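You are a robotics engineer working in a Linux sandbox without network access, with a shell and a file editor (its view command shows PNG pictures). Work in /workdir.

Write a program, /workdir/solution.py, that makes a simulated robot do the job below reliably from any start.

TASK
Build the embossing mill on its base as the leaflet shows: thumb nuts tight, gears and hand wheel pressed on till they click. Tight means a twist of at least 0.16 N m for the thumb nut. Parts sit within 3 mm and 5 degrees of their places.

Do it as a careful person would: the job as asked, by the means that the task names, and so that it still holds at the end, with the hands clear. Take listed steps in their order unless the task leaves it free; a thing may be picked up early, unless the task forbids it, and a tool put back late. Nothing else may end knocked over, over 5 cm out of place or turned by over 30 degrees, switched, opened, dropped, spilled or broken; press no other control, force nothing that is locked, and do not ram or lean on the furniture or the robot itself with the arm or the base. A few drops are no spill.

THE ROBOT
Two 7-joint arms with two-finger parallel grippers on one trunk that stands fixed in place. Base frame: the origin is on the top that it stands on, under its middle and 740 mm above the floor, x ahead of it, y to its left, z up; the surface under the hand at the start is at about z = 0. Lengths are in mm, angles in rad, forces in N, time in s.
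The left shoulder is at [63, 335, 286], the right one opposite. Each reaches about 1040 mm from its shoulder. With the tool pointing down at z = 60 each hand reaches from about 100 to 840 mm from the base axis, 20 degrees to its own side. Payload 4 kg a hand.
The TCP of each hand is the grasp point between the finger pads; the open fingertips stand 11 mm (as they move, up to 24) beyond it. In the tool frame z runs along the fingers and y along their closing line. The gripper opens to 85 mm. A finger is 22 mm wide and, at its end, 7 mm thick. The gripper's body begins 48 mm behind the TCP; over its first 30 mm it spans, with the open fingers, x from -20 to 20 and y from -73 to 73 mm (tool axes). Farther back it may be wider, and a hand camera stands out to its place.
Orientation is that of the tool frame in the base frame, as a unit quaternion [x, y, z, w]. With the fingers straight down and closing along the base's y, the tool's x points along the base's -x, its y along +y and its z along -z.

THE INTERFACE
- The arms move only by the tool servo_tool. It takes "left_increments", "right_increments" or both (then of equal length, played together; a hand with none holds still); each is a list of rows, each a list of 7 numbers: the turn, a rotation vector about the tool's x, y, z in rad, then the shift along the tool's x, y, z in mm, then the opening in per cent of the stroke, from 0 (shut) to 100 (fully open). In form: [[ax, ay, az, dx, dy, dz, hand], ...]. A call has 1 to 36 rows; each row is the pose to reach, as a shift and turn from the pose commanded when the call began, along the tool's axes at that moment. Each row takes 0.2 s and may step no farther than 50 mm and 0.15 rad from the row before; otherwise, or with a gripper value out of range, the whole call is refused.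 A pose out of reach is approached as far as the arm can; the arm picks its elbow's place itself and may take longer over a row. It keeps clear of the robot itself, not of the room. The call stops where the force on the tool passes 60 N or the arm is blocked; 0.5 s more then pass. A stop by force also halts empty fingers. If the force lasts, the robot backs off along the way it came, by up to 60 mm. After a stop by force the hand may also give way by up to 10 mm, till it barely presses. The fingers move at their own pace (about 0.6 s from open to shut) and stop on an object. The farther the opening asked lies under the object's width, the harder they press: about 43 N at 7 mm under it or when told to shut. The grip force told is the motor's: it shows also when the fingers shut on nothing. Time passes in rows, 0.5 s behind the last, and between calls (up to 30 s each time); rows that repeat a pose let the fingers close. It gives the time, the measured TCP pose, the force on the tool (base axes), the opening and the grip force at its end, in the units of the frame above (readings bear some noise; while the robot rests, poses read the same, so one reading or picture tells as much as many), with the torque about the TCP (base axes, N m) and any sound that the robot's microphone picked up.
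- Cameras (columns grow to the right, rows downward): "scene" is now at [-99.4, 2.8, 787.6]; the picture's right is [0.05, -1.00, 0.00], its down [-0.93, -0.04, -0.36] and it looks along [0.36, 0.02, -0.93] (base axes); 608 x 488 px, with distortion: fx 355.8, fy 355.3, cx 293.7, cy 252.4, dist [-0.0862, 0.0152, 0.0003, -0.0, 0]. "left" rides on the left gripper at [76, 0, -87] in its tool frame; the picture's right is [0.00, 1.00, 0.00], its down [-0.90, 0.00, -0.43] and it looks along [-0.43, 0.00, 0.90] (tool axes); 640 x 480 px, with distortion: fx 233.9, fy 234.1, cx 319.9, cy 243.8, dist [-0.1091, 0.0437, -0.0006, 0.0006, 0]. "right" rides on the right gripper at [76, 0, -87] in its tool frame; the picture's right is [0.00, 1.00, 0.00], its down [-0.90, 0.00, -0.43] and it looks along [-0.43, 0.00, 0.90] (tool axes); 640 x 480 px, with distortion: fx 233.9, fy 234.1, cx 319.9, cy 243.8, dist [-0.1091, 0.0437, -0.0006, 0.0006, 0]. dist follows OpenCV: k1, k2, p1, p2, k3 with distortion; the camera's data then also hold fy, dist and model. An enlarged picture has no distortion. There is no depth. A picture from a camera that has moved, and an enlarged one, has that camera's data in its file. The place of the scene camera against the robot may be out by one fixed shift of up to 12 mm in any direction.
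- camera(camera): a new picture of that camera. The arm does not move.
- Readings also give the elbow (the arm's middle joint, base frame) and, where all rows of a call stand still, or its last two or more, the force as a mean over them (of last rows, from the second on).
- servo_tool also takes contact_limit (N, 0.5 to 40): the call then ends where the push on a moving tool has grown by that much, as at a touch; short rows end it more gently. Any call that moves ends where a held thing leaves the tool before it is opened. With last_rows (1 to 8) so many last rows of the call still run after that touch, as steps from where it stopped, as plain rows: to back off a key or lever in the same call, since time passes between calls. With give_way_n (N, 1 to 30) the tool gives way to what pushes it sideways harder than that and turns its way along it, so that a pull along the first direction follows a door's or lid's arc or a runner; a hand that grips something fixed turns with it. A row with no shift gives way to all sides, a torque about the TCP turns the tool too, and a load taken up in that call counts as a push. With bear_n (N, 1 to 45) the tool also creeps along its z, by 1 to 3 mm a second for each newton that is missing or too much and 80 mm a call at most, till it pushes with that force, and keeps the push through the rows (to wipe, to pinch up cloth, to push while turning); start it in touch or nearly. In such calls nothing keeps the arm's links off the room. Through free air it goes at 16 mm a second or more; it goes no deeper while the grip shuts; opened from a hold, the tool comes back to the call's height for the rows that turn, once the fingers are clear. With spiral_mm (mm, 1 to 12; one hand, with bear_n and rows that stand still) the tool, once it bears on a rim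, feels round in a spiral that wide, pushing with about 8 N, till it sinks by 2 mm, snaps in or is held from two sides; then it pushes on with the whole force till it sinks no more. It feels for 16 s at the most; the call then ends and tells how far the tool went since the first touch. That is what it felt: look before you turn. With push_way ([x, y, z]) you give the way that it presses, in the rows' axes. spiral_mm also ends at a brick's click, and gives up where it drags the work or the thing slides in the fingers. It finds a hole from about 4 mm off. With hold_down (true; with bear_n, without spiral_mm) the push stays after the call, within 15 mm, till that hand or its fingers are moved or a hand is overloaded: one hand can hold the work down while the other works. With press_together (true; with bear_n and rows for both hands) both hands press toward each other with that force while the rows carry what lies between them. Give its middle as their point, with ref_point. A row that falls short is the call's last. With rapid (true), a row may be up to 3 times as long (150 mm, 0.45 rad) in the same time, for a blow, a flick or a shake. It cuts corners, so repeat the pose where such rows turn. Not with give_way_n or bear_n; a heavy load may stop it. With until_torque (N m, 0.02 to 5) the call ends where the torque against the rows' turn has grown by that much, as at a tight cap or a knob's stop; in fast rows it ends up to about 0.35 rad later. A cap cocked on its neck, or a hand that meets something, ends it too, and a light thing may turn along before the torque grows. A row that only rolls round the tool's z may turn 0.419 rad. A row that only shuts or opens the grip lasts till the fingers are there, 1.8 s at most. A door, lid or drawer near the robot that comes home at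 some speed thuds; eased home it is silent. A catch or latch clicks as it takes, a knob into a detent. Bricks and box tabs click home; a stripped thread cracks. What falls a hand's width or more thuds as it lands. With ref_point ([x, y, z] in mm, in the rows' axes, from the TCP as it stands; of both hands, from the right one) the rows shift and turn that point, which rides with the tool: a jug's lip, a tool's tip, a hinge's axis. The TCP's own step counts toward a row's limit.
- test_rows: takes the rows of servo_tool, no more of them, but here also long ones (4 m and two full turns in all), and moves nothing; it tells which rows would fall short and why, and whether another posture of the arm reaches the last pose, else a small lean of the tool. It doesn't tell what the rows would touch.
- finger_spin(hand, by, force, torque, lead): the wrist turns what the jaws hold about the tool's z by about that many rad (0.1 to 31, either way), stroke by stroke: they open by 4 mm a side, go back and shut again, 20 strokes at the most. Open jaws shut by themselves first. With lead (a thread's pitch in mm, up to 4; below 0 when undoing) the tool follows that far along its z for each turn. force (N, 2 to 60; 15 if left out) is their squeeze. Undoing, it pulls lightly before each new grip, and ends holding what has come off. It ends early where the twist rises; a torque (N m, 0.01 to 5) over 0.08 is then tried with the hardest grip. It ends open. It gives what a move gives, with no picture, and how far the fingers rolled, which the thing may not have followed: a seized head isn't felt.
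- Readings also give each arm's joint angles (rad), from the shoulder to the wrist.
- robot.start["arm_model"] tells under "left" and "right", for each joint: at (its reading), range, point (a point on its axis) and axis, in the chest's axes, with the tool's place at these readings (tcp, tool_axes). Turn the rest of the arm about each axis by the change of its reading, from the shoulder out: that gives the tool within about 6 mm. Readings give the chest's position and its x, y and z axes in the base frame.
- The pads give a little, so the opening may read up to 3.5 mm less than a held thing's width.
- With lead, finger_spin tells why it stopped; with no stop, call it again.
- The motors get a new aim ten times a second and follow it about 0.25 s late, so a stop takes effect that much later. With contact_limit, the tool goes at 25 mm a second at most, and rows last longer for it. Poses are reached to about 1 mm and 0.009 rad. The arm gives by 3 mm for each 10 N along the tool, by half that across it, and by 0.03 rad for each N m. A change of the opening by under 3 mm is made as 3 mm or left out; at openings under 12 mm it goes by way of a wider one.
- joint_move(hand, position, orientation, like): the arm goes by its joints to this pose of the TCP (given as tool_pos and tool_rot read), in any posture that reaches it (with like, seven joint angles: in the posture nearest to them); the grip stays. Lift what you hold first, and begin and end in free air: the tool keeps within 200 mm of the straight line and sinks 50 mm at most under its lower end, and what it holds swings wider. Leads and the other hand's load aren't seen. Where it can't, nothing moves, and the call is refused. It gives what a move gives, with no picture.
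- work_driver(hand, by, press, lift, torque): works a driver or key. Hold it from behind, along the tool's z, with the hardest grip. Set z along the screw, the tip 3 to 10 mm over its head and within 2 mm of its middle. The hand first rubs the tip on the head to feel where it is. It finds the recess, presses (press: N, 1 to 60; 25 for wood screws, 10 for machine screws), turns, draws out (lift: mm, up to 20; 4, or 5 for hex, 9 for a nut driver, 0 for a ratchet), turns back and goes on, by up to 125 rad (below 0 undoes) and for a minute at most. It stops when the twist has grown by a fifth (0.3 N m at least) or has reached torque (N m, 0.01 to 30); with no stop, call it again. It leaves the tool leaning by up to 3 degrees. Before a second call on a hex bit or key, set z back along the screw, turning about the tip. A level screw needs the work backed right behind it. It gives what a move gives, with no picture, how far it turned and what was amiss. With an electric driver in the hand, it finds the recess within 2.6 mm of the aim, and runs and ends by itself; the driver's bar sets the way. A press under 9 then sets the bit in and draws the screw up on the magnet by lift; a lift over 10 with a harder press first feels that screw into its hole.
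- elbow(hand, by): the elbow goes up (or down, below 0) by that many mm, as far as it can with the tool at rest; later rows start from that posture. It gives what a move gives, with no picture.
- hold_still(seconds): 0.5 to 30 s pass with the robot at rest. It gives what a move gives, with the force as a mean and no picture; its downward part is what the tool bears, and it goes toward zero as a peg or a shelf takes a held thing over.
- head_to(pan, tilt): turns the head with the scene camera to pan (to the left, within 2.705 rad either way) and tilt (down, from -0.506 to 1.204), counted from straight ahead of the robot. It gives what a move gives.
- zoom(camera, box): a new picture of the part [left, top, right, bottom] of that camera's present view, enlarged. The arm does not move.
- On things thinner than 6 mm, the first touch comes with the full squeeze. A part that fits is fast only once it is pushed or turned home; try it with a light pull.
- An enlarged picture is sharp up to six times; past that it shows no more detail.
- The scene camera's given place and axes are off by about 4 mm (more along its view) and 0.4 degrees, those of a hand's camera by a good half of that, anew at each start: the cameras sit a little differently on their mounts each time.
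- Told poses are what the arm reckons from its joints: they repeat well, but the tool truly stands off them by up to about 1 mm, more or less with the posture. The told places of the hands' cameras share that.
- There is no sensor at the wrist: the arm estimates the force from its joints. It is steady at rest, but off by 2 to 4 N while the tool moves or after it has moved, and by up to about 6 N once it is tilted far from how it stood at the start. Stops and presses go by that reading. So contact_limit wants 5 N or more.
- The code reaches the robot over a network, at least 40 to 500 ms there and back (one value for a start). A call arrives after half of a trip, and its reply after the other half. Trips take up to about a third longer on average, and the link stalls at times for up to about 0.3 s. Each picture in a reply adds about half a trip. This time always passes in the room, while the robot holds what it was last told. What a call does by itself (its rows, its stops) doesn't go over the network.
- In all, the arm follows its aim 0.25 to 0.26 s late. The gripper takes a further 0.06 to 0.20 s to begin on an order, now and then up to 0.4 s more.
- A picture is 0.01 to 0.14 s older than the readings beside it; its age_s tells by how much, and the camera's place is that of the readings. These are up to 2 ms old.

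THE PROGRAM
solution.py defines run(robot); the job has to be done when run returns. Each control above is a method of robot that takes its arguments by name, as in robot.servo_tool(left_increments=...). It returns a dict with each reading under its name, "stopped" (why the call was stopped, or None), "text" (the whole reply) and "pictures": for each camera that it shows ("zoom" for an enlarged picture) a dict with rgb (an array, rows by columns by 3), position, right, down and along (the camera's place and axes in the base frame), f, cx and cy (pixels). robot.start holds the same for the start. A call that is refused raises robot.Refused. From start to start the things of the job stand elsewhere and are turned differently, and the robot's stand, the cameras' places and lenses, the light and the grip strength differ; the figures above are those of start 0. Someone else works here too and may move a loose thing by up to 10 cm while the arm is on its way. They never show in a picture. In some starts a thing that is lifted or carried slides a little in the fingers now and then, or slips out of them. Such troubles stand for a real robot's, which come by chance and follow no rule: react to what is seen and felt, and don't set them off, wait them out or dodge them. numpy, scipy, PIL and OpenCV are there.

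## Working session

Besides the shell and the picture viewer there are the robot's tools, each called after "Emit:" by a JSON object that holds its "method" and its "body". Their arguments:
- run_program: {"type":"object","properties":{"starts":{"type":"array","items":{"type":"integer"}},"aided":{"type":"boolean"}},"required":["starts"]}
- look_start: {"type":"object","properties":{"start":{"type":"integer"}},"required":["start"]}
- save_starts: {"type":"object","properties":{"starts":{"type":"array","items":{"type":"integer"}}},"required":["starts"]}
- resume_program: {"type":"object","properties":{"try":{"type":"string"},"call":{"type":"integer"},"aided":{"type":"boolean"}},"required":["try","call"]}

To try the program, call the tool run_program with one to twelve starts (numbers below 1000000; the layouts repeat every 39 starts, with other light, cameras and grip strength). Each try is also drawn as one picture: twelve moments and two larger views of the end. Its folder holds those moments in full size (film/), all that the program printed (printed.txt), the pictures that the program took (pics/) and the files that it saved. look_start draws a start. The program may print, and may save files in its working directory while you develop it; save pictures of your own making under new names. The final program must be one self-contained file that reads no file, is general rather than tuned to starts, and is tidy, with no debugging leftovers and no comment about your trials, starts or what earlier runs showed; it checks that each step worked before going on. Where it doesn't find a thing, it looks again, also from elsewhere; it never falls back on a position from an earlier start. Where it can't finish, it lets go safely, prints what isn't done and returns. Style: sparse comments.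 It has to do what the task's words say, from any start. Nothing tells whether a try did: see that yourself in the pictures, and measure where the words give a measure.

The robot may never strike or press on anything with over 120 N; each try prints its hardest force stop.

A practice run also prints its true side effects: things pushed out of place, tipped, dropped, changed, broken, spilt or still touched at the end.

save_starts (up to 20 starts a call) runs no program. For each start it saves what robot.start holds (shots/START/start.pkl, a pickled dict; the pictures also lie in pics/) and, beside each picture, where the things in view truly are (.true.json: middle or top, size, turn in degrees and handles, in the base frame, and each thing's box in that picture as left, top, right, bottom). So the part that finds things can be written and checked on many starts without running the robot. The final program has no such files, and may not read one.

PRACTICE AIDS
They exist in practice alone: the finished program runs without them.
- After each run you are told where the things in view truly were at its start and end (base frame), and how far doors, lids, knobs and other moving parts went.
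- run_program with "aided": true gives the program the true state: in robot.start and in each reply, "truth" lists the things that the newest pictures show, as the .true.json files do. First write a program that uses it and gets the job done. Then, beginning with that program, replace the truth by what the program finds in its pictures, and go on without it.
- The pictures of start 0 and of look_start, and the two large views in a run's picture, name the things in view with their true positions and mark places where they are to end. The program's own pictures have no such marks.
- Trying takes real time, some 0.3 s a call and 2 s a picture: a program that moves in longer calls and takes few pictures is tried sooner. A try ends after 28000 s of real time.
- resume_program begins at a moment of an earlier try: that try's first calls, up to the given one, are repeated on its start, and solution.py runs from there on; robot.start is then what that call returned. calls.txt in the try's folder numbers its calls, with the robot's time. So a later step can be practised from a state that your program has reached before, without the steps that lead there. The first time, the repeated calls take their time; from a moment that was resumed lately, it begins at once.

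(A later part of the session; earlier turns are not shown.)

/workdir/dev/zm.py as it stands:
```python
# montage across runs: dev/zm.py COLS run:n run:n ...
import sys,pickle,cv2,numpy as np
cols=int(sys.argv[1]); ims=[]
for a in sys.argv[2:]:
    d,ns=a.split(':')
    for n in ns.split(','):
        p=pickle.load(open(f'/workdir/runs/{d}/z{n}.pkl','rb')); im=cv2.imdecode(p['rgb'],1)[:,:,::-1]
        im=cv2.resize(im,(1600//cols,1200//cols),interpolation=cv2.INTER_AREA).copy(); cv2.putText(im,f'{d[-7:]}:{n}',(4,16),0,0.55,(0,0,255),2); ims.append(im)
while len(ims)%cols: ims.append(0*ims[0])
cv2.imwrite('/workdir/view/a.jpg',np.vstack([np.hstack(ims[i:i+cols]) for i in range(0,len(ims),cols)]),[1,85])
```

```bash
cd /workdir; dev/l 039_start160 988 1200 200 | cut -c1-200 | head -130; dev/l 039_start160 600 669 200 | cut -c1-200
```

```text
988 sv right 6 {'cl': 8} [303.0, -119.0, 64.3] gap 55.9 F [-1.3, -1.2, -0.4]  STOP stopped in row 4 (right hand): CONTACT
989 sv right 3 {'bear_n': 9, 'push_way': ([ 0.94, -0.01, 0.34]), 'spiral_mm': 3} [303.1, -118.6, 62.4] gap 55.9 F [-0.3, -7.2, -0.5]  
989 pressed 0.4 moment [-0.06 -0.28 -0.23]
990 sv right 4 {'cl': 8} [302.6, -118.6, 62.0] gap 55.9 F [-0.5, 0.4, 0.4]  STOP stopped in row 2 (right hand): CONTACT
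991 sv right 3 {'bear_n': 9, 'push_way': ([ 0.94, -0.01, 0.34]), 'spiral_mm': 3} [303.8, -111.2, 58.4] gap 55.9 F [-1.0, -0.9, -0.3]  STOP stopped in row 3 (right hand): it sank and bears again, or is
991 pressed 7.4 moment [ 0.01 -0.29 -0.08]
992 sv right 2 {'cl': 8} [303.8, -111.2, 58.2] gap 55.9 F [-1.3, -0.1, -0.1]  STOP stopped in row 2 (right hand): CONTACT
992 advance (False, (0, 5, 4, 8), 'part', ([ 0.95, -5.76, 7.81, -0.7 , -0.37, 0.08])) (382.1s)
993 sv right 2 {} [303.8, -139.7, 59.0] gap 55.9 F [-0.3, 1.1, -0.4]  
994 sight_load 0.6 moved [0.07 0.01 0.3 ] [ 0.42 -1.85 0.31] at [-6.86 -0.33 8.28]
995 sight_seat (([ 0.12, 0.18, 0.04, 0. , -0.04, 0. ]), 'part', ([ 0.59, -6.02, 36.49, -2.5 , 0.09, -0.59])) (6.1s)
996 sv right 3 {} [303.1, -126.6, 63.9] gap 55.9 F [-0.7, 0.7, 0.2]  
997 sv right 7 {'cl': 8} [302.9, -119.2, 63.7] gap 55.9 F [-1.4, -0.8, 0.5]  STOP stopped in row 5 (right hand): CONTACT
998 sv right 3 {'bear_n': 9, 'push_way': ([ 0.93, -0. , 0.37]), 'spiral_mm': 3} [302.8, -119.1, 61.5] gap 55.9 F [0.9, -8.6, 0.6]  
998 pressed 0.1 moment [-0.01 -0.22 -0.27]
999 sv right 4 {'cl': 8} [301.6, -118.6, 61.7] gap 55.9 F [-1.5, -1.8, 0.7]  STOP stopped in row 3 (right hand): CONTACT
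1000 sv right 3 {'bear_n': 9, 'push_way': ([ 0.93, -0.01, 0.37]), 'spiral_mm': 3} [304.2, -111.4, 57.8] gap 55.9 F [-1.8, -1.2, 0.6]  STOP stopped in row 3 (right hand): it sank and bears again, or is
1000 pressed 7.19 moment [ 0.12 -0.19 -0.23]
1001 sv right 2 {'cl': 8} [304.0, -111.4, 57.5] gap 55.9 F [-1.5, -1.7, 0.3]  STOP stopped in row 2 (right hand): CONTACT
1001 advance (False, (0, 5, 4, 8), 'part', ([ 1.11, -7.08, 7.91, -1.04, -0.12, -0.09])) (354.4s)
1002 sv right 2 {} [304.1, -139.8, 57.9] gap 55.9 F [-0.8, 0.4, 0.7]  
1003 sight_load 0.6 moved [-0.13 0.01 -0.68] [-1.3 -0.82 -0.33] at [-7. -0.32 7.6 ]
1004 sight_seat (([ 0.2 , 0.24, -0.18, -0.01, 0.01, -0. ]), 'part', ([ 1.11, -6.56, 36.92, -1.98, -0.2 , 1.3 ])) (6.5s)
1005 sv right 3 {} [303.4, -126.3, 63.9] gap 55.9 F [-2.6, -1.4, -1.5]  
1006 sv right 7 {'cl': 8} [303.1, -119.2, 62.9] gap 55.9 F [-2.5, -2.7, -0.2]  STOP stopped in row 5 (right hand): CONTACT
1007 sv right 3 {'bear_n': 9, 'push_way': ([0.92, 0. , 0.39]), 'spiral_mm': 3} [304.0, -118.9, 60.7] gap 55.9 F [1.4, -7.2, -2.6]  
1007 pressed 0.3 moment [-0.17 -0.26 -0.26]
1008 sv right 4 {'cl': 8} [302.5, -118.7, 60.6] gap 55.9 F [-0.4, 0.7, 0.6]  STOP stopped in row 2 (right hand): CONTACT
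1009 sv right 3 {'bear_n': 9, 'push_way': ([ 0.92, -0. , 0.38]), 'spiral_mm': 3} [303.1, -111.3, 57.8] gap 55.9 F [-0.5, -0.6, 0.4]  STOP stopped in row 3 (right hand): it sank and bears again, or is 
1009 pressed 7.4 moment [-0.11 -0.31 0.05]
1010 sv right 3 {'cl': 8} [303.3, -111.3, 57.5] gap 55.9 F [-1.0, 0.2, 0.2]  STOP stopped in row 3 (right hand): CONTACT
1010 advance (False, (0, 5, 4, 8), 'part', ([ 0.12, -6.5 , 8.24, -0.86, 0.15, -0.44])) (317.3s)
1011 sv right 2 {} [303.7, -138.8, 57.9] gap 55.9 F [-1.1, 1.2, 0.5]  
1012 sight_load 0.56 moved [-0.03 -0.22 -0.44] [-0.33 -2.37 0.23] at [-7.02 -0.55 7.16]
1013 sight_seat (([-0.18, 0.42, -0.27, -0.02, -0.09, -0.01]), 'part', ([ 0.51, -6.7 , 36.06, -3.21, 0.63, -0.37])) (7.7s)
1014 sv right 3 {} [302.6, -126.6, 63.3] gap 55.9 F [-1.7, -0.6, -0.2]  
1015 sv right 7 {'cl': 8} [302.8, -119.1, 64.0] gap 55.9 F [-1.7, -1.9, 0.9]  STOP stopped in row 5 (right hand): CONTACT
1016 sv right 3 {'bear_n': 9, 'push_way': ([0.91, 0. , 0.42]), 'spiral_mm': 3} [303.3, -118.7, 61.5] gap 55.9 F [1.7, -7.2, -1.4]  
1016 pressed 0.4 moment [-0.26 -0.18 -0.35]
1017 sv right 4 {'cl': 8} [301.6, -118.5, 61.7] gap 55.9 F [0.4, -0.8, 0.5]  STOP stopped in row 3 (right hand): CONTACT
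1018 sv right 3 {'bear_n': 9, 'push_way': ([ 0.91, -0. , 0.42]), 'spiral_mm': 3} [302.1, -111.5, 58.0] gap 55.9 F [-2.2, -0.6, 0.6]  STOP stopped in row 3 (right hand): it sank and bears again, or is 
1018 pressed 7.0 moment [-0.12 -0.36 -0.2 ]
1019 sv right 3 {'cl': 8} [302.3, -111.5, 57.9] gap 55.9 F [-1.7, -0.7, 0.5]  STOP stopped in row 3 (right hand): CONTACT
1019 advance (False, (0, 5, 4, 8), 'part', ([-0.46, -6.18, 8.42, -1.51, -0.12, 0.03])) (333.0s)
1020 sv right 2 {} [302.5, -139.4, 57.4] gap 55.9 F [-0.3, -0.8, -0.1]  
1020 PRINT the hand wheel does not go onto its seat; trying again
1021 sight_load 0.5 moved [-0.14 0.03 -0.69] [-0.76 -3.41 -0.07] at [-7.16 -0.52 6.47]
1022 sv right 6 {} [376.5, -203.6, 125.5] gap 55.9 F [-0.6, 1.2, 0.4]  
1023 sv right 6 {} [469.9, -315.4, 166.3] gap 55.9 F [-2.6, 0.7, 0.2]  
1024 sv right 4 {} [502.9, -374.2, 155.5] gap 55.9 F [-1.4, -0.3, 0.3]  
1025 sv right 4 {} [502.8, -375.4, 66.6] gap 55.9 F [-0.7, 0.1, 1.0]  
1026 sight_load 0.51 moved [-0.82 -0.35 -0.55] [0.11 0.01 0.03] at [-7.98 -0.86 5.93]
1027 sv right 1 {} [504.7, -377.4, 47.4] gap 55.9 F [0.0, -0.5, 2.7]  
1028 sv right 7 {'cl': 6} [504.7, -376.7, 36.4] gap 55.9 F [0.0, -0.9, 3.5]  
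1029 sv right 1 {'cl': 40} [504.6, -376.5, 35.1] gap 63.7 F [-1.2, -1.5, 2.6]  
1030 sv right 3 {} [503.9, -377.0, 105.3] gap 63.7 F [-0.8, -0.2, 1.5]  
1031 sv right 1 {'cl': 40} [503.9, -377.1, 105.0] gap 85.3 F [-0.8, -0.2, 1.5]  
1032 sv right 8 {} [500.8, -375.1, 239.2] gap 85.3 F [-0.8, 0.2, 1.2]  
1033 update 1 [('hand wheel', 518.6, -373.7, 27.7, 174, 'r1t90', 1.26)]
1035 sv right 3 {} [546.2, -373.9, 238.9] gap 85.3 F [-0.8, -0.1, 0.8]  
1037 sv right 4 {} [477.4, -336.9, 239.7] gap 85.3 F [-0.5, -1.2, 1.9]  
1039 sv right 4 {} [478.5, -413.9, 238.6] gap 85.3 F [-0.4, 0.2, 0.6]  
1040 trace hand wheel 4 [(518.6, -373.8, 27.8, 'r1t90', 1.49)] (5s)
1040 choose ('hand wheel', 'right', 4.83, 'grasp', ([ -6.75, -6.75, 14.43, -119.76, -49.61, -84.2 ]), 'tilt', 21, 'open', 72, 'rel', 0.0, ([ 0., -95., 54.])) (5.8s)
1041 sv right 1 {'cl': 40} [478.6, -413.8, 238.7] gap 72.3 F [-0.4, 0.2, 0.5]  
1042 sv right 6 {} [513.4, -375.2, 122.1] gap 72.3 F [-0.6, -0.1, 1.2]  
1043 update 1 [('hand wheel', 518.7, -374.2, 27.1, -90, 'r1t90', 1.44)]
1043 choose ('hand wheel', 'right', 3.59, 'grasp', ([ -6.74, -6.74, 14.42, -119.71, -49.59, -84.25]), 'tilt', 21, 'open', 72, 'rel', 0.0, ([ 0., -95., 54.])) (5.3s)
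1044 sv right 1 {} [513.4, -375.3, 86.5] gap 72.3 F [0.3, 0.4, 1.7]  
1045 sv right 2 {'cl': 9} [512.6, -375.4, 35.6] gap 72.3 F [-0.7, 0.7, 0.3]  
1046 sv right 1 {'cl': 40} [512.8, -375.2, 36.1] gap 55.6 F [-0.2, 0.8, 0.3]  
1047 sight_load 0.74 moved [ 0.02 -0.71 0.31] [ 2.86 0.12 -0.95] at [ 8.45 -0.82 7.3 ]
1048 sv right 9 {} [416.0, -183.5, 122.6] gap 55.6 F [-0.5, -0.4, 1.4]  
1049 sv right 10 {} [299.8, -137.4, 64.2] gap 55.6 F [0.2, -0.5, 1.1]  
1050 sight_load 0.8 moved [-0.3 0.98 -0.47] [ 0.22 -0.38 0.02] at [8.15 0.16 6.83]
1051 sight_seat (([-0.28, 0.53, -0.76, -0.01, 0. , -0. ]), 'part', ([-0.52, 0.35, 36.57, 0.52, -0.24, 0.28])) (1.8s)
1052 sv right 3 {} [299.9, -123.4, 64.1] gap 55.6 F [-1.4, -1.5, 0.7]  
1053 sv right 7 {'cl': 8} [300.3, -100.7, 63.5] gap 55.6 F [-2.2, -1.1, 0.2]  
1053 advance (True, (0, 5, 4, 8), 'part', ([ 0.13, -0.4 , -0.04, 0.02, -0.14, -0.19])) (14.1s)
1054 sv right 1 {'cl': 40} [300.5, -100.9, 63.6] gap 63.2 F [-1.1, -1.2, 1.0]  
1055 sv right 2 {} [300.1, -137.2, 63.7] gap 63.2 F [-1.3, 1.1, -0.2]  
1056 sv right 2 {} [301.1, -160.1, 75.6] gap 63.2 F [-0.9, 0.1, 1.1]  
1057 sv right 1 {'cl': 40} [301.2, -159.9, 75.1] gap 16.1 F [-0.9, 0.3, 1.8]  
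1058 sv right 8 {'cl': 7} [301.2, -124.1, 75.2] gap 16.1 F [-0.9, -1.2, 1.0]  
1059 sv right 3 {'bear_n': 24, 'push_way': ([-0.94, -0. , 0.34])} [300.7, -118.5, 75.0] gap 16.1 F [-1.2, -19.4, 7.0]  
1059 pressed 5.6 moment [-0.31 0.02 0.03]
1060 sv right 3 {'bear_n': 35, 'push_way': ([-0.95, 0.01, 0.32])} [300.5, -117.1, 75.7] gap 16.1 F [-1.8, -33.6, 10.9]  HEARD snap
1060 pressed 1.4 moment [-0.47 -0.02 0.13]
1061 sv right 2 {'cl': 20} [301.3, -146.1, 74.1] gap 16.1 F [-1.3, -0.7, 1.0]  
1062 sv right 2 {'cl': 20} [302.2, -159.8, 73.9] gap 16.1 F [-1.0, -1.4, 1.4]  
1062 push ('felt', -5.3) (59.1s)
1062 RESULT True
1062 CKPT p20 call 1062
1063 sv right 8 {} [516.4, -163.8, 324.0] gap 16.1 F [-2.2, -0.6, 1.6]  
1064 sv right 7 {} [579.6, -252.3, 603.0] gap 16.1 F [-2.1, -1.4, 0.7]  
1065 sv right 7 {} [524.8, -328.8, 793.9] gap 16.1 F [-1.5, -2.3, 2.5]  
1065 DONE
601 sv right 3 {} [386.7, -441.4, 241.0] gap 85.3 F [-1.4, -0.9, 0.6]  
602 trace thumb nut 4 [(277.4, -556.9, 13.2, 'r1t87', 1.43)] (6s)
602 choose ('thumb nut', 'right', 5.58, 'grasp', ([ -5.29, 19.73, 1.77, 31.4 , 40.93, -70.27]), 'tilt', 47, 'open', 41.6, 'rel', 0.0, 'RELOCATE') (3.6s)
603 sv right 1 {'cl': 40} [386.7, -441.4, 240.9] gap 41.1 F [-1.4, -1.0, 0.6]  
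604 sv right 10 {} [285.9, -485.1, 235.1] gap 41.1 F [-0.1, 0.3, 1.3]  
605 sv right 8 {} [281.3, -547.9, 118.0] gap 41.1 F [-0.8, -0.2, 2.1]  
606 update 4 [('thumb nut', 278.2, -556.9, 12.5, -63, 'r1t90', 1.51)]
606 choose ('thumb nut', 'right', 5.48, 'grasp', ([ -5.33, 19.89, -0.09, 29.38, 38.29, -70.87]), 'tilt', 47, 'open', 41.6, 'rel', 0.0, 'RELOCATE') (3.0s)
607 sv right 2 {} [283.8, -548.6, 63.6] gap 41.1 F [0.4, 0.1, 0.8]  
608 sv right 1 {'cl': 9} [284.0, -548.1, 32.1] gap 41.1 F [-0.7, 1.0, 2.4]  
609 sv right 1 {'cl': 40} [283.9, -548.0, 32.3] gap 26.0 F [-0.6, 1.3, 2.4]  
610 sight_load 0.81 moved [-1.26 -1.04 1.05] [ 0.03 -0.88 -0.02] at [ 6.85 -1.11 22.03]
611 sv right 10 {} [382.6, -418.0, 63.8] gap 26.0 F [-2.0, -0.2, 0.2]  
612 sight_load 0.76 moved [ 0.77 0.29 -0.07] [ 0.02 -0.12 -0.06] at [ 7.63 -0.82 21.96]
613 sv right 1 {} [382.9, -419.1, 43.3] gap 26.0 F [-0.5, -0.5, 0.9]  
614 sv right 6 {'cl': 6} [382.9, -418.6, 33.4] gap 26.0 F [-1.3, 0.5, 2.7]  
615 sv right 1 {'cl': 40} [382.6, -418.3, 32.7] gap 32.8 F [-1.6, 0.7, 1.6]  
616 sv right 3 {} [381.9, -418.3, 103.6] gap 32.8 F [1.0, 0.7, 0.8]  
616 choose ('thumb nut', 'right', 3.83, 'grasp', ([ -4.23, 15.79, 14.94, 57.97, 75.55, -58.2 ]), 'tilt', 0, 'open', 41.6, 'rel', 0.0, ([-30., -70., 128.])) (0.5s)
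617 sv right 1 {'cl': 40} [381.9, -418.4, 103.1] gap 41.6 F [1.0, 0.7, 0.8]  
618 sv right 9 {} [371.3, -428.3, 113.7] gap 41.6 F [-2.6, -1.5, 1.3]  
619 update 4 [('thumb nut', 373.3, -421.7, 12.1, -46, 'r1t88', 1.34)]
619 choose ('thumb nut', 'right', 2.56, 'grasp', ([ -4.22, 15.76, 15.51, 59.22, 77.17, -57.42]), 'tilt', 0, 'open', 41.6, 'rel', 0.0, ([-30., -70., 128.])) (0.3s)
620 sv right 2 {} [369.0, -426.6, 55.1] gap 41.6 F [-0.8, -0.8, 1.4]  
621 sv right 1 {'cl': 9} [369.3, -425.8, 28.9] gap 41.6 F [-1.3, -1.5, 1.0]  
622 sv right 1 {'cl': 40} [369.3, -425.7, 28.8] gap 24.7 F [-1.0, -1.9, 1.5]  
623 sight_load 0.93 moved [-1.28 -0.91 0.7 ] [0. 1.29 0.04] at [ 4.72 -0.98 17.18]
624 sv right 11 {} [266.4, -220.9, 90.5] gap 24.7 F [-1.9, -1.7, -0.6]  
625 sv right 10 {} [273.3, -79.4, 200.1] gap 24.7 F [-1.9, -1.2, 1.4]  
625 ELBOW off 47 in 10 rows, clear 48 [ 0.1 1.03 0.35 2.33 -1.16 1.77 0.29]
626 sv right 3 {} [271.4, -78.5, 175.6] gap 24.7 F [-2.1, -1.3, 1.7]  
627 sight_load 0.92 moved [-0.08 1.1 0.66] [-0.01 -0.03 0.01] at [ 4.64 0.12 17.84]
628 sight_seat (([-0.56, 0. , -0.21, 0.01, -0.01, -0.03]), 'part', ([-2.32, 0.55, 33.91, -0.09, -0.11, 0.16])) (3.2s)
629 sv right 3 {} [274.3, -79.1, 162.3] gap 24.7 F [-1.2, -0.5, 1.4]  
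630 sv right 7 {'cl': 6} [273.7, -79.1, 157.7] gap 24.7 F [-1.0, -2.0, 2.4]  STOP stopped in row 5 (right hand): CONTACT
631 sv right 3 {'bear_n': 9, 'push_way': ([ 1. , -0.01, 0.01]), 'spiral_mm': 3} [272.7, -75.8, 149.1] gap 25.2 F [-2.2, -0.4, 4.5]  STOP stopped in row 3 (right hand): it sank and bears again, or is h
631 pressed 8.59 moment [-0.6 -0.11 -0.28]
632 sv right 3 {'cl': 6} [272.7, -75.8, 149.0] gap 25.2 F [-2.1, -1.2, 3.6]  STOP stopped in row 3 (right hand): CONTACT
632 advance (True, (1.5, 11.0, 3, 6), 'part', ([-1.37, 3.4 , 7.58, 0.66, 0.34, 0.97])) (27.0s)
633 sv right 1 {'cl': 40} [272.7, -75.8, 149.0] gap 32.0 F [-2.1, -1.2, 3.5]  
634 sv right 2 {} [272.5, -75.9, 175.5] gap 32.0 F [-0.7, -0.5, 1.1]  
635 offset ('thumb nut', 0.76, ([-1.14, 1.21, 5.52, -0.21, -0.03, -0. ])) (1.7s)
635 PRINT SQUARE [ -4.79 17.17 13.79 58.41 76.16 -57.95]
636 sv right 1 {'cl': 40} [272.5, -75.9, 175.3] gap 38.0 F [-0.7, -0.4, 1.1]  
637 sv right 10 {} [160.6, -121.3, 173.6] gap 38.0 F [-0.7, 1.6, 2.2]  
638 sv right 6 {} [242.1, -95.7, 209.1] gap 38.0 F [-1.2, -0.2, 1.5]  
639 sv right 6 {} [268.4, -62.4, 190.6] gap 38.0 F [-1.2, -0.2, 0.9]  
640 sight_seat (([ 0.32, -1.06, -0.34, -0.03, 0.01, -0.06]), 'part', ([-1.25, 0.71, 34.36, 0.36, -0.09, 0.01])) (2.1s)
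641 sv right 2 {'cl': 9} [269.6, -63.3, 164.1] gap 38.0 F [-1.2, -0.7, 2.4]  
642 sv right 1 {'cl': 40} [269.7, -59.2, 164.7] gap 26.0 F [-2.4, 6.3, 2.4]  
643 sv right 3 {'bear_n': 5, 'push_way': ([-0. , 0.01, 1. ])} [269.7, -59.2, 164.7] gap 26.0 F [-3.3, 6.0, 5.3]  
643 pressed 0.0 moment [ 0.14 0.01 -0.04]
644 finger_spin right 0 {'by': 12.566370614359172, 'lead': 1.25, 'torque': 0.24} [269.2, -59.3, 163.3] gap 38.7 F [-2.1, -1.7, 2.1]  
645 finger_spin right 0 {'by': 12.566370614359172, 'lead': 1.25, 'torque': 0.24} [268.3, -59.8, 161.8] gap 38.7 F [-2.2, -0.5, 2.7]  
646 finger_spin right 0 {'by': 12.566370614359172, 'lead': 1.25, 'torque': 0.24} [268.0, -59.1, 159.5] gap 39.3 F [-2.3, 0.2, 2.5]  
647 finger_spin right 0 {'by': 12.566370614359172, 'lead': 1.25, 'torque': 0.24} [268.7, -59.5, 159.3] gap 38.5 F [-1.9, -1.1, 1.6]  STOP the twist at the wrist rose to the torque asked for 
648 finger_spin right 0 {'by': 1.5707963267948966, 'lead': 1.25, 'torque': 0.24} [268.6, -59.5, 159.2] gap 38.5 F [-2.9, -1.3, 0.9]  STOP the twist at the wrist rose to the torque asked for 
649 sv right 2 {} [268.4, -59.5, 190.0] gap 38.5 F [-2.9, -1.9, 0.0]  
650 offset ('thumb nut', 0.25, ([ 0.03, 1.42, 4.98, 0.05, -0.05, -0. ])) (1.8s)
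650 PRINT SQUARE [ 0. 0. 28.53 0. 180. 0. ]
651 sv right 4 {} [270.3, -63.5, 190.5] gap 38.5 F [-1.8, -1.3, 1.4]  
652 sight_seat (([-0.98, -0.76, -0.26, -0.02, 0.02, -0.11]), 'part', ([ 1.94, -0.97, 34.17, -0.23, -0.11, 0.17])) (1.9s)
653 sv right 2 {'cl': 9} [268.0, -62.6, 164.2] gap 38.5 F [-1.3, -0.8, -0.1]  
654 sv right 1 {'cl': 40} [267.7, -59.6, 165.2] gap 26.0 F [-1.5, 5.8, 1.4]  
655 sv right 3 {'bear_n': 5, 'push_way': ([-0. , 0.01, 1. ])} [267.7, -59.6, 165.2] gap 26.0 F [-2.4, 5.0, 6.5]  
655 pressed 0.0 moment [ 0.01 -0.07 0. ]
656 finger_spin right 0 {'by': 12.566370614359172, 'lead': 1.25, 'torque': 0.24} [267.3, -59.3, 165.2] gap 39.3 F [-1.1, -0.7, 1.5]  STOP the twist at the wrist rose to the torque asked for 
657 finger_spin right 0 {'by': 1.5707963267948966, 'lead': 1.25, 'torque': 0.24} [267.2, -59.2, 165.2] gap 38.5 F [-1.4, -0.1, 1.1]  STOP the twist at the wrist rose to the torque asked for 
658 sv right 2 {} [267.1, -59.1, 190.4] gap 38.5 F [-1.4, -0.6, 1.3]  
659 offset ('thumb nut', 0.26, ([ 0.1 , 1.16, 0.63, -0.06, 0.02, -0. ])) (1.7s)
659 PRINT SQUARE [ 0. 0. 28.53 0. 180. 0. ]
660 sv right 4 {} [268.7, -63.5, 190.5] gap 38.5 F [-0.7, -0.3, 1.2]  
661 sight_seat (([ 0.25, -0.73, -0.23, -0.02, 0. , -0.05]), 'part', ([-1. , -0.83, 34.14, 0.12, 0.14, -0.12])) (2.0s)
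662 sv right 2 {'cl': 9} [269.7, -62.4, 164.1] gap 38.5 F [-1.2, -0.4, 2.1]  
663 sv right 1 {'cl': 40} [269.6, -59.2, 164.9] gap 26.0 F [-0.9, 4.4, 1.1]  
664 sv right 3 {'bear_n': 5, 'push_way': ([-0.01, 0. , 1. ])} [269.6, -59.2, 164.9] gap 26.0 F [-1.8, 3.7, 4.3]  
664 pressed 0.0 moment [ 0.34 0.13 -0.1 ]
665 finger_spin right 0 {'by': 12.566370614359172, 'lead': 1.25, 'torque': 0.24} [270.0, -59.5, 164.8] gap 39.3 F [-1.3, -0.8, 1.8]  STOP the twist at the wrist rose to the torque asked for 
666 finger_spin right 0 {'by': 1.5707963267948966, 'lead': 1.25, 'torque': 0.24} [269.9, -59.5, 164.8] gap 38.5 F [-1.8, -0.4, 0.8]  STOP the twist at the wrist rose to the torque asked for 
667 sv right 2 {} [270.3, -60.1, 190.4] gap 38.5 F [-3.4, 0.4, 1.1]  
668 offset ('thumb nut', 0.27, ([-0.05, 0.98, 1.33, -0.11, -0.12, -0. ])) (1.5s)
668 RESULT False
668 CKPT p17 call 668
668 ===== 18 yellow gear
668 choose ('yellow gear', 'right', 2.95, 'grasp', ([ 0. , -0. , 24.09, -23.49, -178.46, -0. ]), 'tilt', 0, 'open', 56.4, 'rel', 0.0, ([ 0., -83., 94.])) (1.1s)
669 sv right 1 {'cl': 40} [270.4, -60.2, 190.2] gap 56.4 F [-3.4, 0.4, 1.2]  
```

```bash
cd /workdir; cat dev/s; ls runs | tail -14; for d in runs/039_*; do echo $d $(grep -c "RESULT False" $d/log.txt 2>/dev/null) "$(tail -3 $d/printed.txt | tr '\n' '|' | cut -c1-200)"; done; ls runs/039_start173 | head -40
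```

```text
#!/usr/bin/env python3
# per-step summary: dev/s RUN [width]
import sys,glob,re
W=int(sys.argv[2]) if len(sys.argv)>2 else 400
for d in sorted(glob.glob('/workdir/runs/'+sys.argv[1]+('' if '_' in sys.argv[1] else '*'))):
    print('##',d.split('/')[-1]); cur=[]; name=''
    def flush():
        if cur: print(' ',(name+': '+' '.join(cur))[:W])
    for l in open(d+'/log.txt'):
        m=re.match(r'\[(\d+) (\d+)s r(\d+)\] (.*)',l)
        if not m:
            if re.match(r'\S*(Error|Hopeless|Trouble)',l): cur.append('!!'+l.strip()[-70:])
            continue
        n,t=m[1],m[4]
        if t.startswith('====='): flush(); cur=[]; name=f'{t[6:14]}@{n}'
        elif t.startswith('PRINT'): cur.append(f'[{n} '+re.sub(r'the |; trying.*|feed table |side cheek |thumb nut |\w+ bearing |pressure pad ','',t[6:])[:40]+']')
        elif 'RELOCATE' in t and (not cur or cur[-1]!='RELOC'): cur.append('RELOC')
        elif t.startswith('sight_load'):
            v=[float(x) for x in re.findall(r'-?\d+\.\d*',t)]
            if v[0]<0.55 or max(abs(v[1]),abs(v[3]),abs(v[5]))>4: cur.append(f'SL{n}({v[0]} {v[1]:.0f},{v[3]:.0f},{v[5]:.0f}d)')
        elif t.startswith('offset'):
            v=[float(x) for x in re.findall(r'-?\d+\.\d*',t)]
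            if v[0]<0.5 or max(abs(v[1]),abs(v[2]),abs(v[3]+.8),abs(v[4])/1.5,abs(v[5])/1.5)>1.8: cur.append(f'OFF{n}{v[:6]}')
        elif 'spiral_mm' in t: cur.append('sp')
        elif t.startswith('RESULT False'): cur.append('FALSE')
        elif 'thud' in t and 'HEARD' in t: cur.append(f'thud{n}')
    flush()
037_start150
038_start147
039_start156
039_start157
039_start158
039_start160
039_start161
039_start162
039_start163
039_start165
039_start166
039_start167
039_start170
039_start173
runs/039_start156 0                                                                              ^^^^^^^^^^^^^^^^^^^^^^^^^|RuntimeError: CAP| 1798946929.987049 1798950577.4548202|
runs/039_start157 0 DONE 1798946957.1289492 1798951336.806537|
runs/039_start158 0 DONE 1798946924.7776103 1798951434.1656682|
runs/039_start160 2 DONE 1798946882.202655 1798955177.4282255|
runs/039_start161 0 DONE 1798946878.7151399 1798951540.5147996|
runs/039_start162 0 DONE 1798946971.8565536 1798951734.1098654|
runs/039_start163 0 DONE 1798946914.8454556 1798951819.3762157|
runs/039_start165 0 DONE 1798946967.3491395 1798952004.0526233|
runs/039_start166 0 DONE 1798946879.1954386 1798951877.2471817|
runs/039_start167 0 DONE 1798946974.453839 1798951419.5853484|
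runs/039_start170 0 DONE 1798946924.1381905 1798953406.0235665|
runs/039_start173 0 DONE 1798946882.0026197 1798952650.7880545|
calls.txt
film
film.png
log.txt
p0.ck
p1.ck
p10.ck
p11.ck
p12.ck
p13.ck
p14.ck
p15.ck
p16.ck
p17.ck
p18.ck
p19.ck
p2.ck
p20.ck
p3.ck
p4.ck
p5.ck
p6.ck
p7.ck
p8.ck
p9.ck
pics
prepared.ck
printed.txt
solution.py
t116.ck
t130.ck
t145.ck
t183.ck
t282.ck
t400.ck
t409.ck
t418.ck
t432.ck
t456.ck
t476.ck
```

```bash
cd /workdir; ls runs/039_start160/ | grep z6[2-6]; python3 dev/zm.py 3 039_start160:628,635,640,650,659,668; sed -n 1,200p dev/load.py | head -60
```

```text
z623.pkl
z627.pkl
z628.pkl
z63.pkl
z635.pkl
z640.pkl
z650.pkl
z652.pkl
z659.pkl
z66.pkl
z661.pkl
z668.pkl
import sys,pickle,glob,time,json
for f in sorted(glob.glob('/workdir/src/*.py')): exec(compile(open(f).read(),f,'exec'))
sys.path.insert(0,'/workdir/dev'); from mont import mont
np.set_printoptions(precision=2,suppress=True,linewidth=160)
def L(n,d='runs/007_start5'): return pickle.load(open(f'/workdir/{d}/{n}.pkl','rb'))
def draw(v,items,k=1.0,others=()):
    im=cv2.resize(v.image[:,:,::-1].astype(np.uint8),None,fx=k,fy=k,interpolation=cv2.INTER_CUBIC)
    for shape,T in items:
        e=shape.outline(carry(inv(T),v.eye)); W=carry(T,e[:,:3]); W=W[v.shows(W,others)]
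        for u in v.project(W): cv2.circle(im,tuple((((u+.5)*k-.5)*8).astype(int)),6,(0,0,255) ,-1,cv2.LINE_AA,3)
    return im
def fakezoom(p,box=None):
    H,W=p['rgb'].shape[:2]; box=np.array(box if box is not None else (0,0,W,H),float)
    K=np.array([[p['f'],0,p['cx']],[0,p['fy'],p['cy']],[0,0,1]]); k=W/(box[2]-box[0])
    K2=np.array([[p['f']*k,0,(p['cx']-box[0])*k],[0,p['f']*k,(p['cy']-box[1])*k],[0,0,1]])
    m=cv2.initUndistortRectifyMap(K,np.array(p['dist']),None,K2,(W,int((box[3]-box[1])*k)),cv2.CV_32FC1)
    q={n:p[n] for n in('position','right','down','along')}; q.update(f=K2[0,0],cx=K2[0,2],cy=K2[1,2],rgb=cv2.remap(p['rgb'],*m,cv2.INTER_CUBIC))
    return q
PAL=dict(wood=(60,110,160),plate=(200,255,255),bench=(200,150,100),white=(255,255,255),grey=(150,150,150),steel=(120,120,120),black=(0,0,0),green=(0,200,0),red=(0,0,255),brass=(0,120,160),yellow=(0,255,255),blue=(255,0,0),pink=(255,0,255))
def classes(c):
    n=list(c.fits)[:-1]; i=np.argmax([c.fits[k] for k in n],0); return np.array([PAL[k] for k in n],np.uint8)[i]

_OFFLINE=1
exec(open('/workdir/dev/harness.py').read())
class _R:
    start={}
    class Refused(Exception): pass
_ROBOT[0]=_R()
def rundir(s): return s if '/' in str(s) else sorted(glob.glob(f'/workdir/runs/*_start{s}'))[-1]
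def zpic(d,n):
    p=pickle.load(open(f'{rundir(d)}/z{n}.pkl','rb')); p['rgb']=cv2.imdecode(p['rgb'],1); return p
def zview(job,d,n,cam,mill=True):
    p=zpic(d,n); job.link.readings.update(p['readings']); w=job.world
    c=job.head if cam=='scene' else [a for a in job.arms if a.side==cam][0].camera
    return View(p,c.correction,w.mast+[b for a in job.arms for b in a.bodies()]+(w.furniture+w.built)*mill)
def wview(d,n,cam,ck='prepared'):
    """job with the world as it was before the update that followed call n, and that view"""
    d='runs/'+d; job=restore(f'{d}/{ck}.ck'); w,near,reach,a=_U(open(f'{d}/w{n}.ck','rb')).load(); job.world=w
    for t in w.things:
        if t.seat is not None: t.seat = [x for _, S in STEPS for x in S if np.allclose(x[:3, 3], t.seat[:3, 3])][0]
    for x in job.arms: x.world=w
    return job,zview(job,d,n,cam),near,reach
```

View /workdir/view/a.jpg

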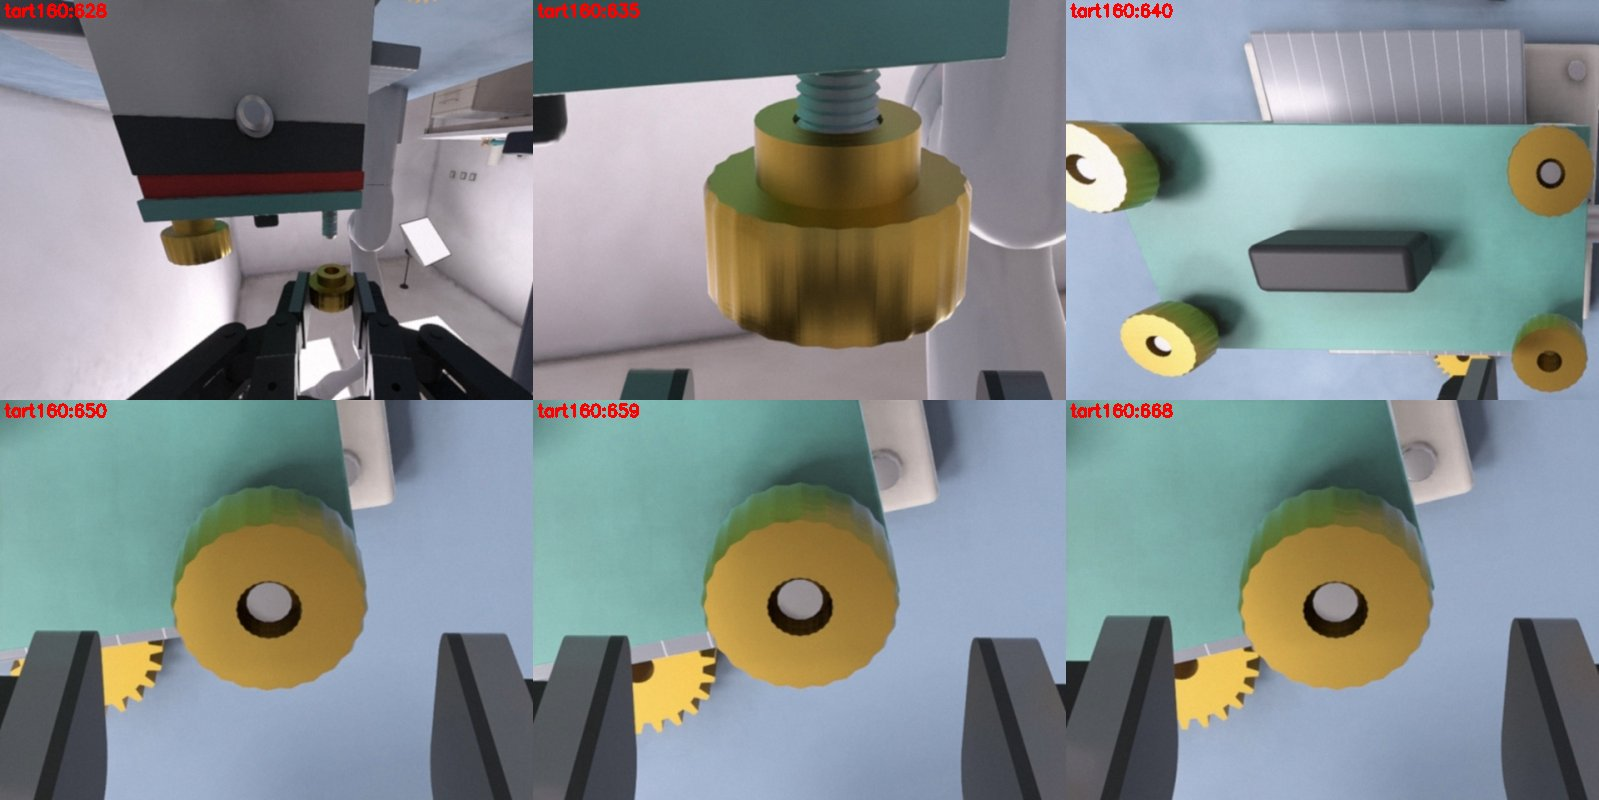

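```bash
cd /workdir; grep -E "sight_seat|=====|offset" runs/039_start160/log.txt | cut -c1-190 | sed -E 's/ +/ /g' | head -110
```

```text
[53 100s r347] ===== 0 way
[53 100s r352] ===== 1 feed table
[67 160s r428] sight_seat (array([-1.53, 0.83, -0.56, -0.02, 0.06, -0.07]), 'part', array([ 1.23, -0.38, 39.28, 0.03, 0.04, 0.28])) (3.0s)
[72 169s r451] offset ('feed table', 0.65, array([-0.05, -0.47, -0.67, -0.32, -0.05, 0.41])) (3.0s)
[72 169s r451] ===== 2 feed table
[83 189s r508] sight_seat (array([-1.19, 0.65, 0.16, 0.06, 0.07, -0.02]), 'part', array([ 1. , -0.46, 38.35, 0.19, 0.05, -0.17])) (6.5s)
[88 198s r527] offset ('feed table', 0.61, array([-0.3 , 0.48, -0.61, -0.81, -0.49, -0.35])) (1.6s)
[88 198s r527] ===== 3 side cheek
[100 220s r588] sight_seat (array([-0.15, 2.32, -0.93, -0.03, -0.26, -0.31]), 'part', array([ 2.08, -0.36, 147.51, 0.3 , -0.14, 0.34])) (3.9s)
[107 242s r648] offset ('side cheek', 0.73, array([ 0.15, 1.03, -0.46, -0.54, -0.08, -0.5 ])) (2.3s)
[107 242s r648] ===== 4 side cheek
[123 275s r732] sight_seat (array([-0.49, -0.74, 0.55, -0.16, -0.12, 0.12]), 'part', array([ 0.1 , 1.01, 146.92, 0.44, 0.31, -0.19])) (3.3s)
[130 299s r796] offset ('side cheek', 0.86, array([-0.13, -0.44, -1.14, 0.34, -0.14, -0.03])) (1.5s)
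[130 299s r796] ===== 5 plain roller
[142 333s r896] sight_seat (array([-0.32, -0.25, 0.27, -0.15, 0.06, 0.12]), 'part', array([ 0.42, -0.28, 37.72, 2.28, -0.03, -0.17])) (7.1s)
[147 342s r907] offset ('plain roller', 0.61, array([-0.6 , 1.46, -1.02, -0.22, -0. , -0.2 ])) (1.7s)
[147 342s r907] ===== 6 white bearing
[158 362s r962] sight_seat (array([ 0.43, -0.34, 0.31, 0.02, -0.22, 0.07]), 'part', array([ 0.07, -0.39, 107.49, -0.14, 0.25, -0.09])) (3.7s)
[164 375s r999] offset ('white bearing', 0.83, array([ 0.06, -0.1 , -0.66, -0.09, -0.03, -0.22])) (1.9s)
[164 375s r999] ===== 7 white bearing
[182 409s r1070] sight_seat (array([-1.41, 1.59, -0.3 , -0.01, 0.12, -0.3 ]), 'part', array([ 1.09, -1.68, 108.22, -0.22, -0.49, 0.01])) (3.8s)
[189 429s r1148] offset ('white bearing', 0.8, array([-0.72, 1.43, 0.04, -0.37, -0.55, -0.09])) (1.9s)
[189 429s r1148] ===== 8 patterned roller
[199 452s r1211] sight_seat (array([-0.76, 0.7 , 0.05, 0.1 , 0. , -0.1 ]), 'part', array([ 0.48, 0.7 , 33.61, -0.22, 0.19, 0.05])) (8.0s)
[204 462s r1233] offset ('patterned roller', 0.59, array([-1. , 1.21, 0.58, 2.12, 0. , -0.14])) (2.0s)
[204 462s r1233] ===== 9 black bearing
[219 494s r1313] sight_seat (array([ 0.35, -0.23, 0.29, -0.02, -0.17, 0.12]), 'part', array([ 0.78, 0.29, 66.07, -0.08, -0.13, -0.03])) (2.8s)
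[225 522s r1480] offset ('black bearing', 0.91, array([-0. , -1.13, -0.66, -1.06, 0.46, -0.28])) (2.8s)
[225 522s r1480] ===== 10 black bearing
[236 540s r1529] sight_seat (array([-1.09, -0.44, 0.67, -0.11, 0.11, 0.09]), 'part', array([ 1. , -0.13, 67.58, 0.06, 0.18, 0.27])) (3.4s)
[242 556s r1594] offset ('black bearing', 0.93, array([-0.05, -0.35, -1.31, 0.19, -0.22, -0.34])) (1.8s)
[242 556s r1594] ===== 11 pressure pad
[253 574s r1638] sight_seat (array([ 0.17, -0.45, 0.37, -0.01, -0.19, 0.15]), 'part', array([-0.07, 0.84, 49.07, 0.23, 0.07, -0.22])) (4.1s)
[259 587s r1685] offset ('pressure pad', 0.94, array([ 0.07, -0.47, -0.99, 0.08, 0.19, 0.12])) (1.8s)
[259 587s r1685] ===== 12 pressure pad
[274 618s r1755] sight_seat (array([-0.38, 0.84, -0.22, -0.02, 0. , 0.18]), 'part', array([-0.61, 0.19, 49.52, -0.19, 0.25, -0.03])) (3.5s)
[282 639s r1824] offset ('pressure pad', 0.78, array([-1.54, 2.09, -0.72, -0.15, -0.3 , -0.21])) (2.0s)
[282 639s r1824] ===== 13 top bridge
[317 701s r1984] sight_seat (array([ 0., 0., 0., 0., -0., 0.]), 'part', array([-1.06, -0.35, 41.67, 0.13, -0.08, -0.15])) (5.4s)
[325 722s r2069] offset ('top bridge', 0.43, array([-0.65, -0.11, -1.15, 0.08, 0.66, -0.26])) (2.7s)
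[330 732s r2097] ===== 14 thumb nut
[358 795s r2262] sight_seat (array([-0.59, 0.55, -0.12, -0.02, 0.02, 0.06]), 'part', array([ 1.33, -0.02, 33.45, -0.21, -0.3 , -0.24])) (3.3s)
[365 809s r2307] offset ('thumb nut', 0.81, array([-0.23, 1.34, 8.95, -1.3 , -0.04, 0. ])) (2.6s)
[372 824s r2334] sight_seat (array([-1.39, 1.14, -0.38, -0.05, 0.05, -0.02]), 'part', array([ 0.75, -0.68, 34.22, 0.03, -0.03, 0.2 ])) (1.6s)
[381 1020s r2685] offset ('thumb nut', 0.84, array([-0.25, 2.06, -0.92, 0.24, -0.59, 0. ])) (1.3s)
[381 1020s r2685] ===== 15 thumb nut
[394 1047s r2729] sight_seat (array([-0.68, -0.8 , -0.42, -0.01, 0.03, 0.11]), 'part', array([-0.98, 1.69, 34.71, -0.1 , 0.33, -0.27])) (2.0s)
[405 1261s r3085] offset ('thumb nut', 0.23, array([-0.24, 0.6 , -0.08, -0.15, -0.22, 0. ])) (1.7s)
[410 1271s r3096] sight_seat (array([-0.97, 2.21, 0.14, -0.06, 0.22, -0.36]), 'part', array([-0.37, -2.68, 34.12, 0.16, 0.03, -0.03])) (1.8s)
[417 1302s r3145] offset ('thumb nut', 0.87, array([ 0.17, 1.17, -1.31, -0.21, 0.5 , 0. ])) (1.2s)
[417 1302s r3145] ===== 16 thumb nut
[441 1344s r3218] sight_seat (array([-1.13, 0.44, 0.14, -0.02, 0.03, -0.15]), 'part', array([ 2.25, -1.19, 33.31, -0.06, -0.27, 0.21])) (2.7s)
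[452 1549s r3607] offset ('thumb nut', 0.82, array([-0.41, 2.02, 0.39, -1.04, -0.34, 0. ])) (1.5s)
[452 1549s r3607] ===== 17 thumb nut
[628 1929s r4369] sight_seat (array([-0.56, 0. , -0.21, 0.01, -0.01, -0.03]), 'part', array([-2.32, 0.55, 33.91, -0.09, -0.11, 0.16])) (3.2s)
[635 1944s r4407] offset ('thumb nut', 0.76, array([-1.14, 1.21, 5.52, -0.21, -0.03, -0. ])) (1.7s)
[640 1954s r4427] sight_seat (array([ 0.32, -1.06, -0.34, -0.03, 0.01, -0.06]), 'part', array([-1.25, 0.71, 34.36, 0.36, -0.09, 0.01])) (2.1s)
[650 2168s r4923] offset ('thumb nut', 0.25, array([ 0.03, 1.42, 4.98, 0.05, -0.05, -0. ])) (1.8s)
[652 2171s r4929] sight_seat (array([-0.98, -0.76, -0.26, -0.02, 0.02, -0.11]), 'part', array([ 1.94, -0.97, 34.17, -0.23, -0.11, 0.17])) (1.9s)
[659 2201s r4993] offset ('thumb nut', 0.26, array([ 0.1 , 1.16, 0.63, -0.06, 0.02, -0. ])) (1.7s)
[661 2204s r4998] sight_seat (array([ 0.25, -0.73, -0.23, -0.02, 0. , -0.05]), 'part', array([-1. , -0.83, 34.14, 0.12, 0.14, -0.12])) (2.0s)
[668 2235s r5062] offset ('thumb nut', 0.27, array([-0.05, 0.98, 1.33, -0.11, -0.12, -0. ])) (1.5s)
[668 2235s r5062] ===== 18 yellow gear
[844 2604s r5686] sight_seat (array([-0.91, 0.31, 0.74, -0.01, -0.05, -0.02]), 'part', array([ 0.42, -0.18, 30.58, 0.03, -0.21, 0.09])) (2.2s)
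[863 2639s r5943] ===== 19 blue gear
[885 2681s r6011] sight_seat (array([-0.51, 0.28, 0.63, -0.03, -0.11, -0.02]), 'part', array([ 0.18, 0.22, 46.32, 0.13, 0.09, 0.2 ])) (2.3s)
[897 2707s r6184] ===== 20 hand wheel
[986 2963s r6613] sight_seat (array([0.15, 0.05, 0.37, 0.01, 0.04, 0. ]), 'part', array([-0.69, 0.04, 34.24, -0.23, 0.01, -0.08])) (8.9s)
[995 3000s r7017] sight_seat (array([ 0.12, 0.18, 0.04, 0. , -0.04, 0. ]), 'part', array([ 0.59, -6.02, 36.49, -2.5 , 0.09, -0.59])) (6.1s)
[1004 3037s r7391] sight_seat (array([ 0.2 , 0.24, -0.18, -0.01, 0.01, -0. ]), 'part', array([ 1.11, -6.56, 36.92, -1.98, -0.2 , 1.3 ])) (6.5s)
[1013 3071s r7731] sight_seat (array([-0.18, 0.42, -0.27, -0.02, -0.09, -0.01]), 'part', array([ 0.51, -6.7 , 36.06, -3.21, 0.63, -0.37])) (7.7s)
[1051 3180s r8198] sight_seat (array([-0.28, 0.53, -0.76, -0.01, 0. , -0. ]), 'part', array([-0.52, 0.35, 36.57, 0.52, -0.24, 0.28])) (1.8s)
```

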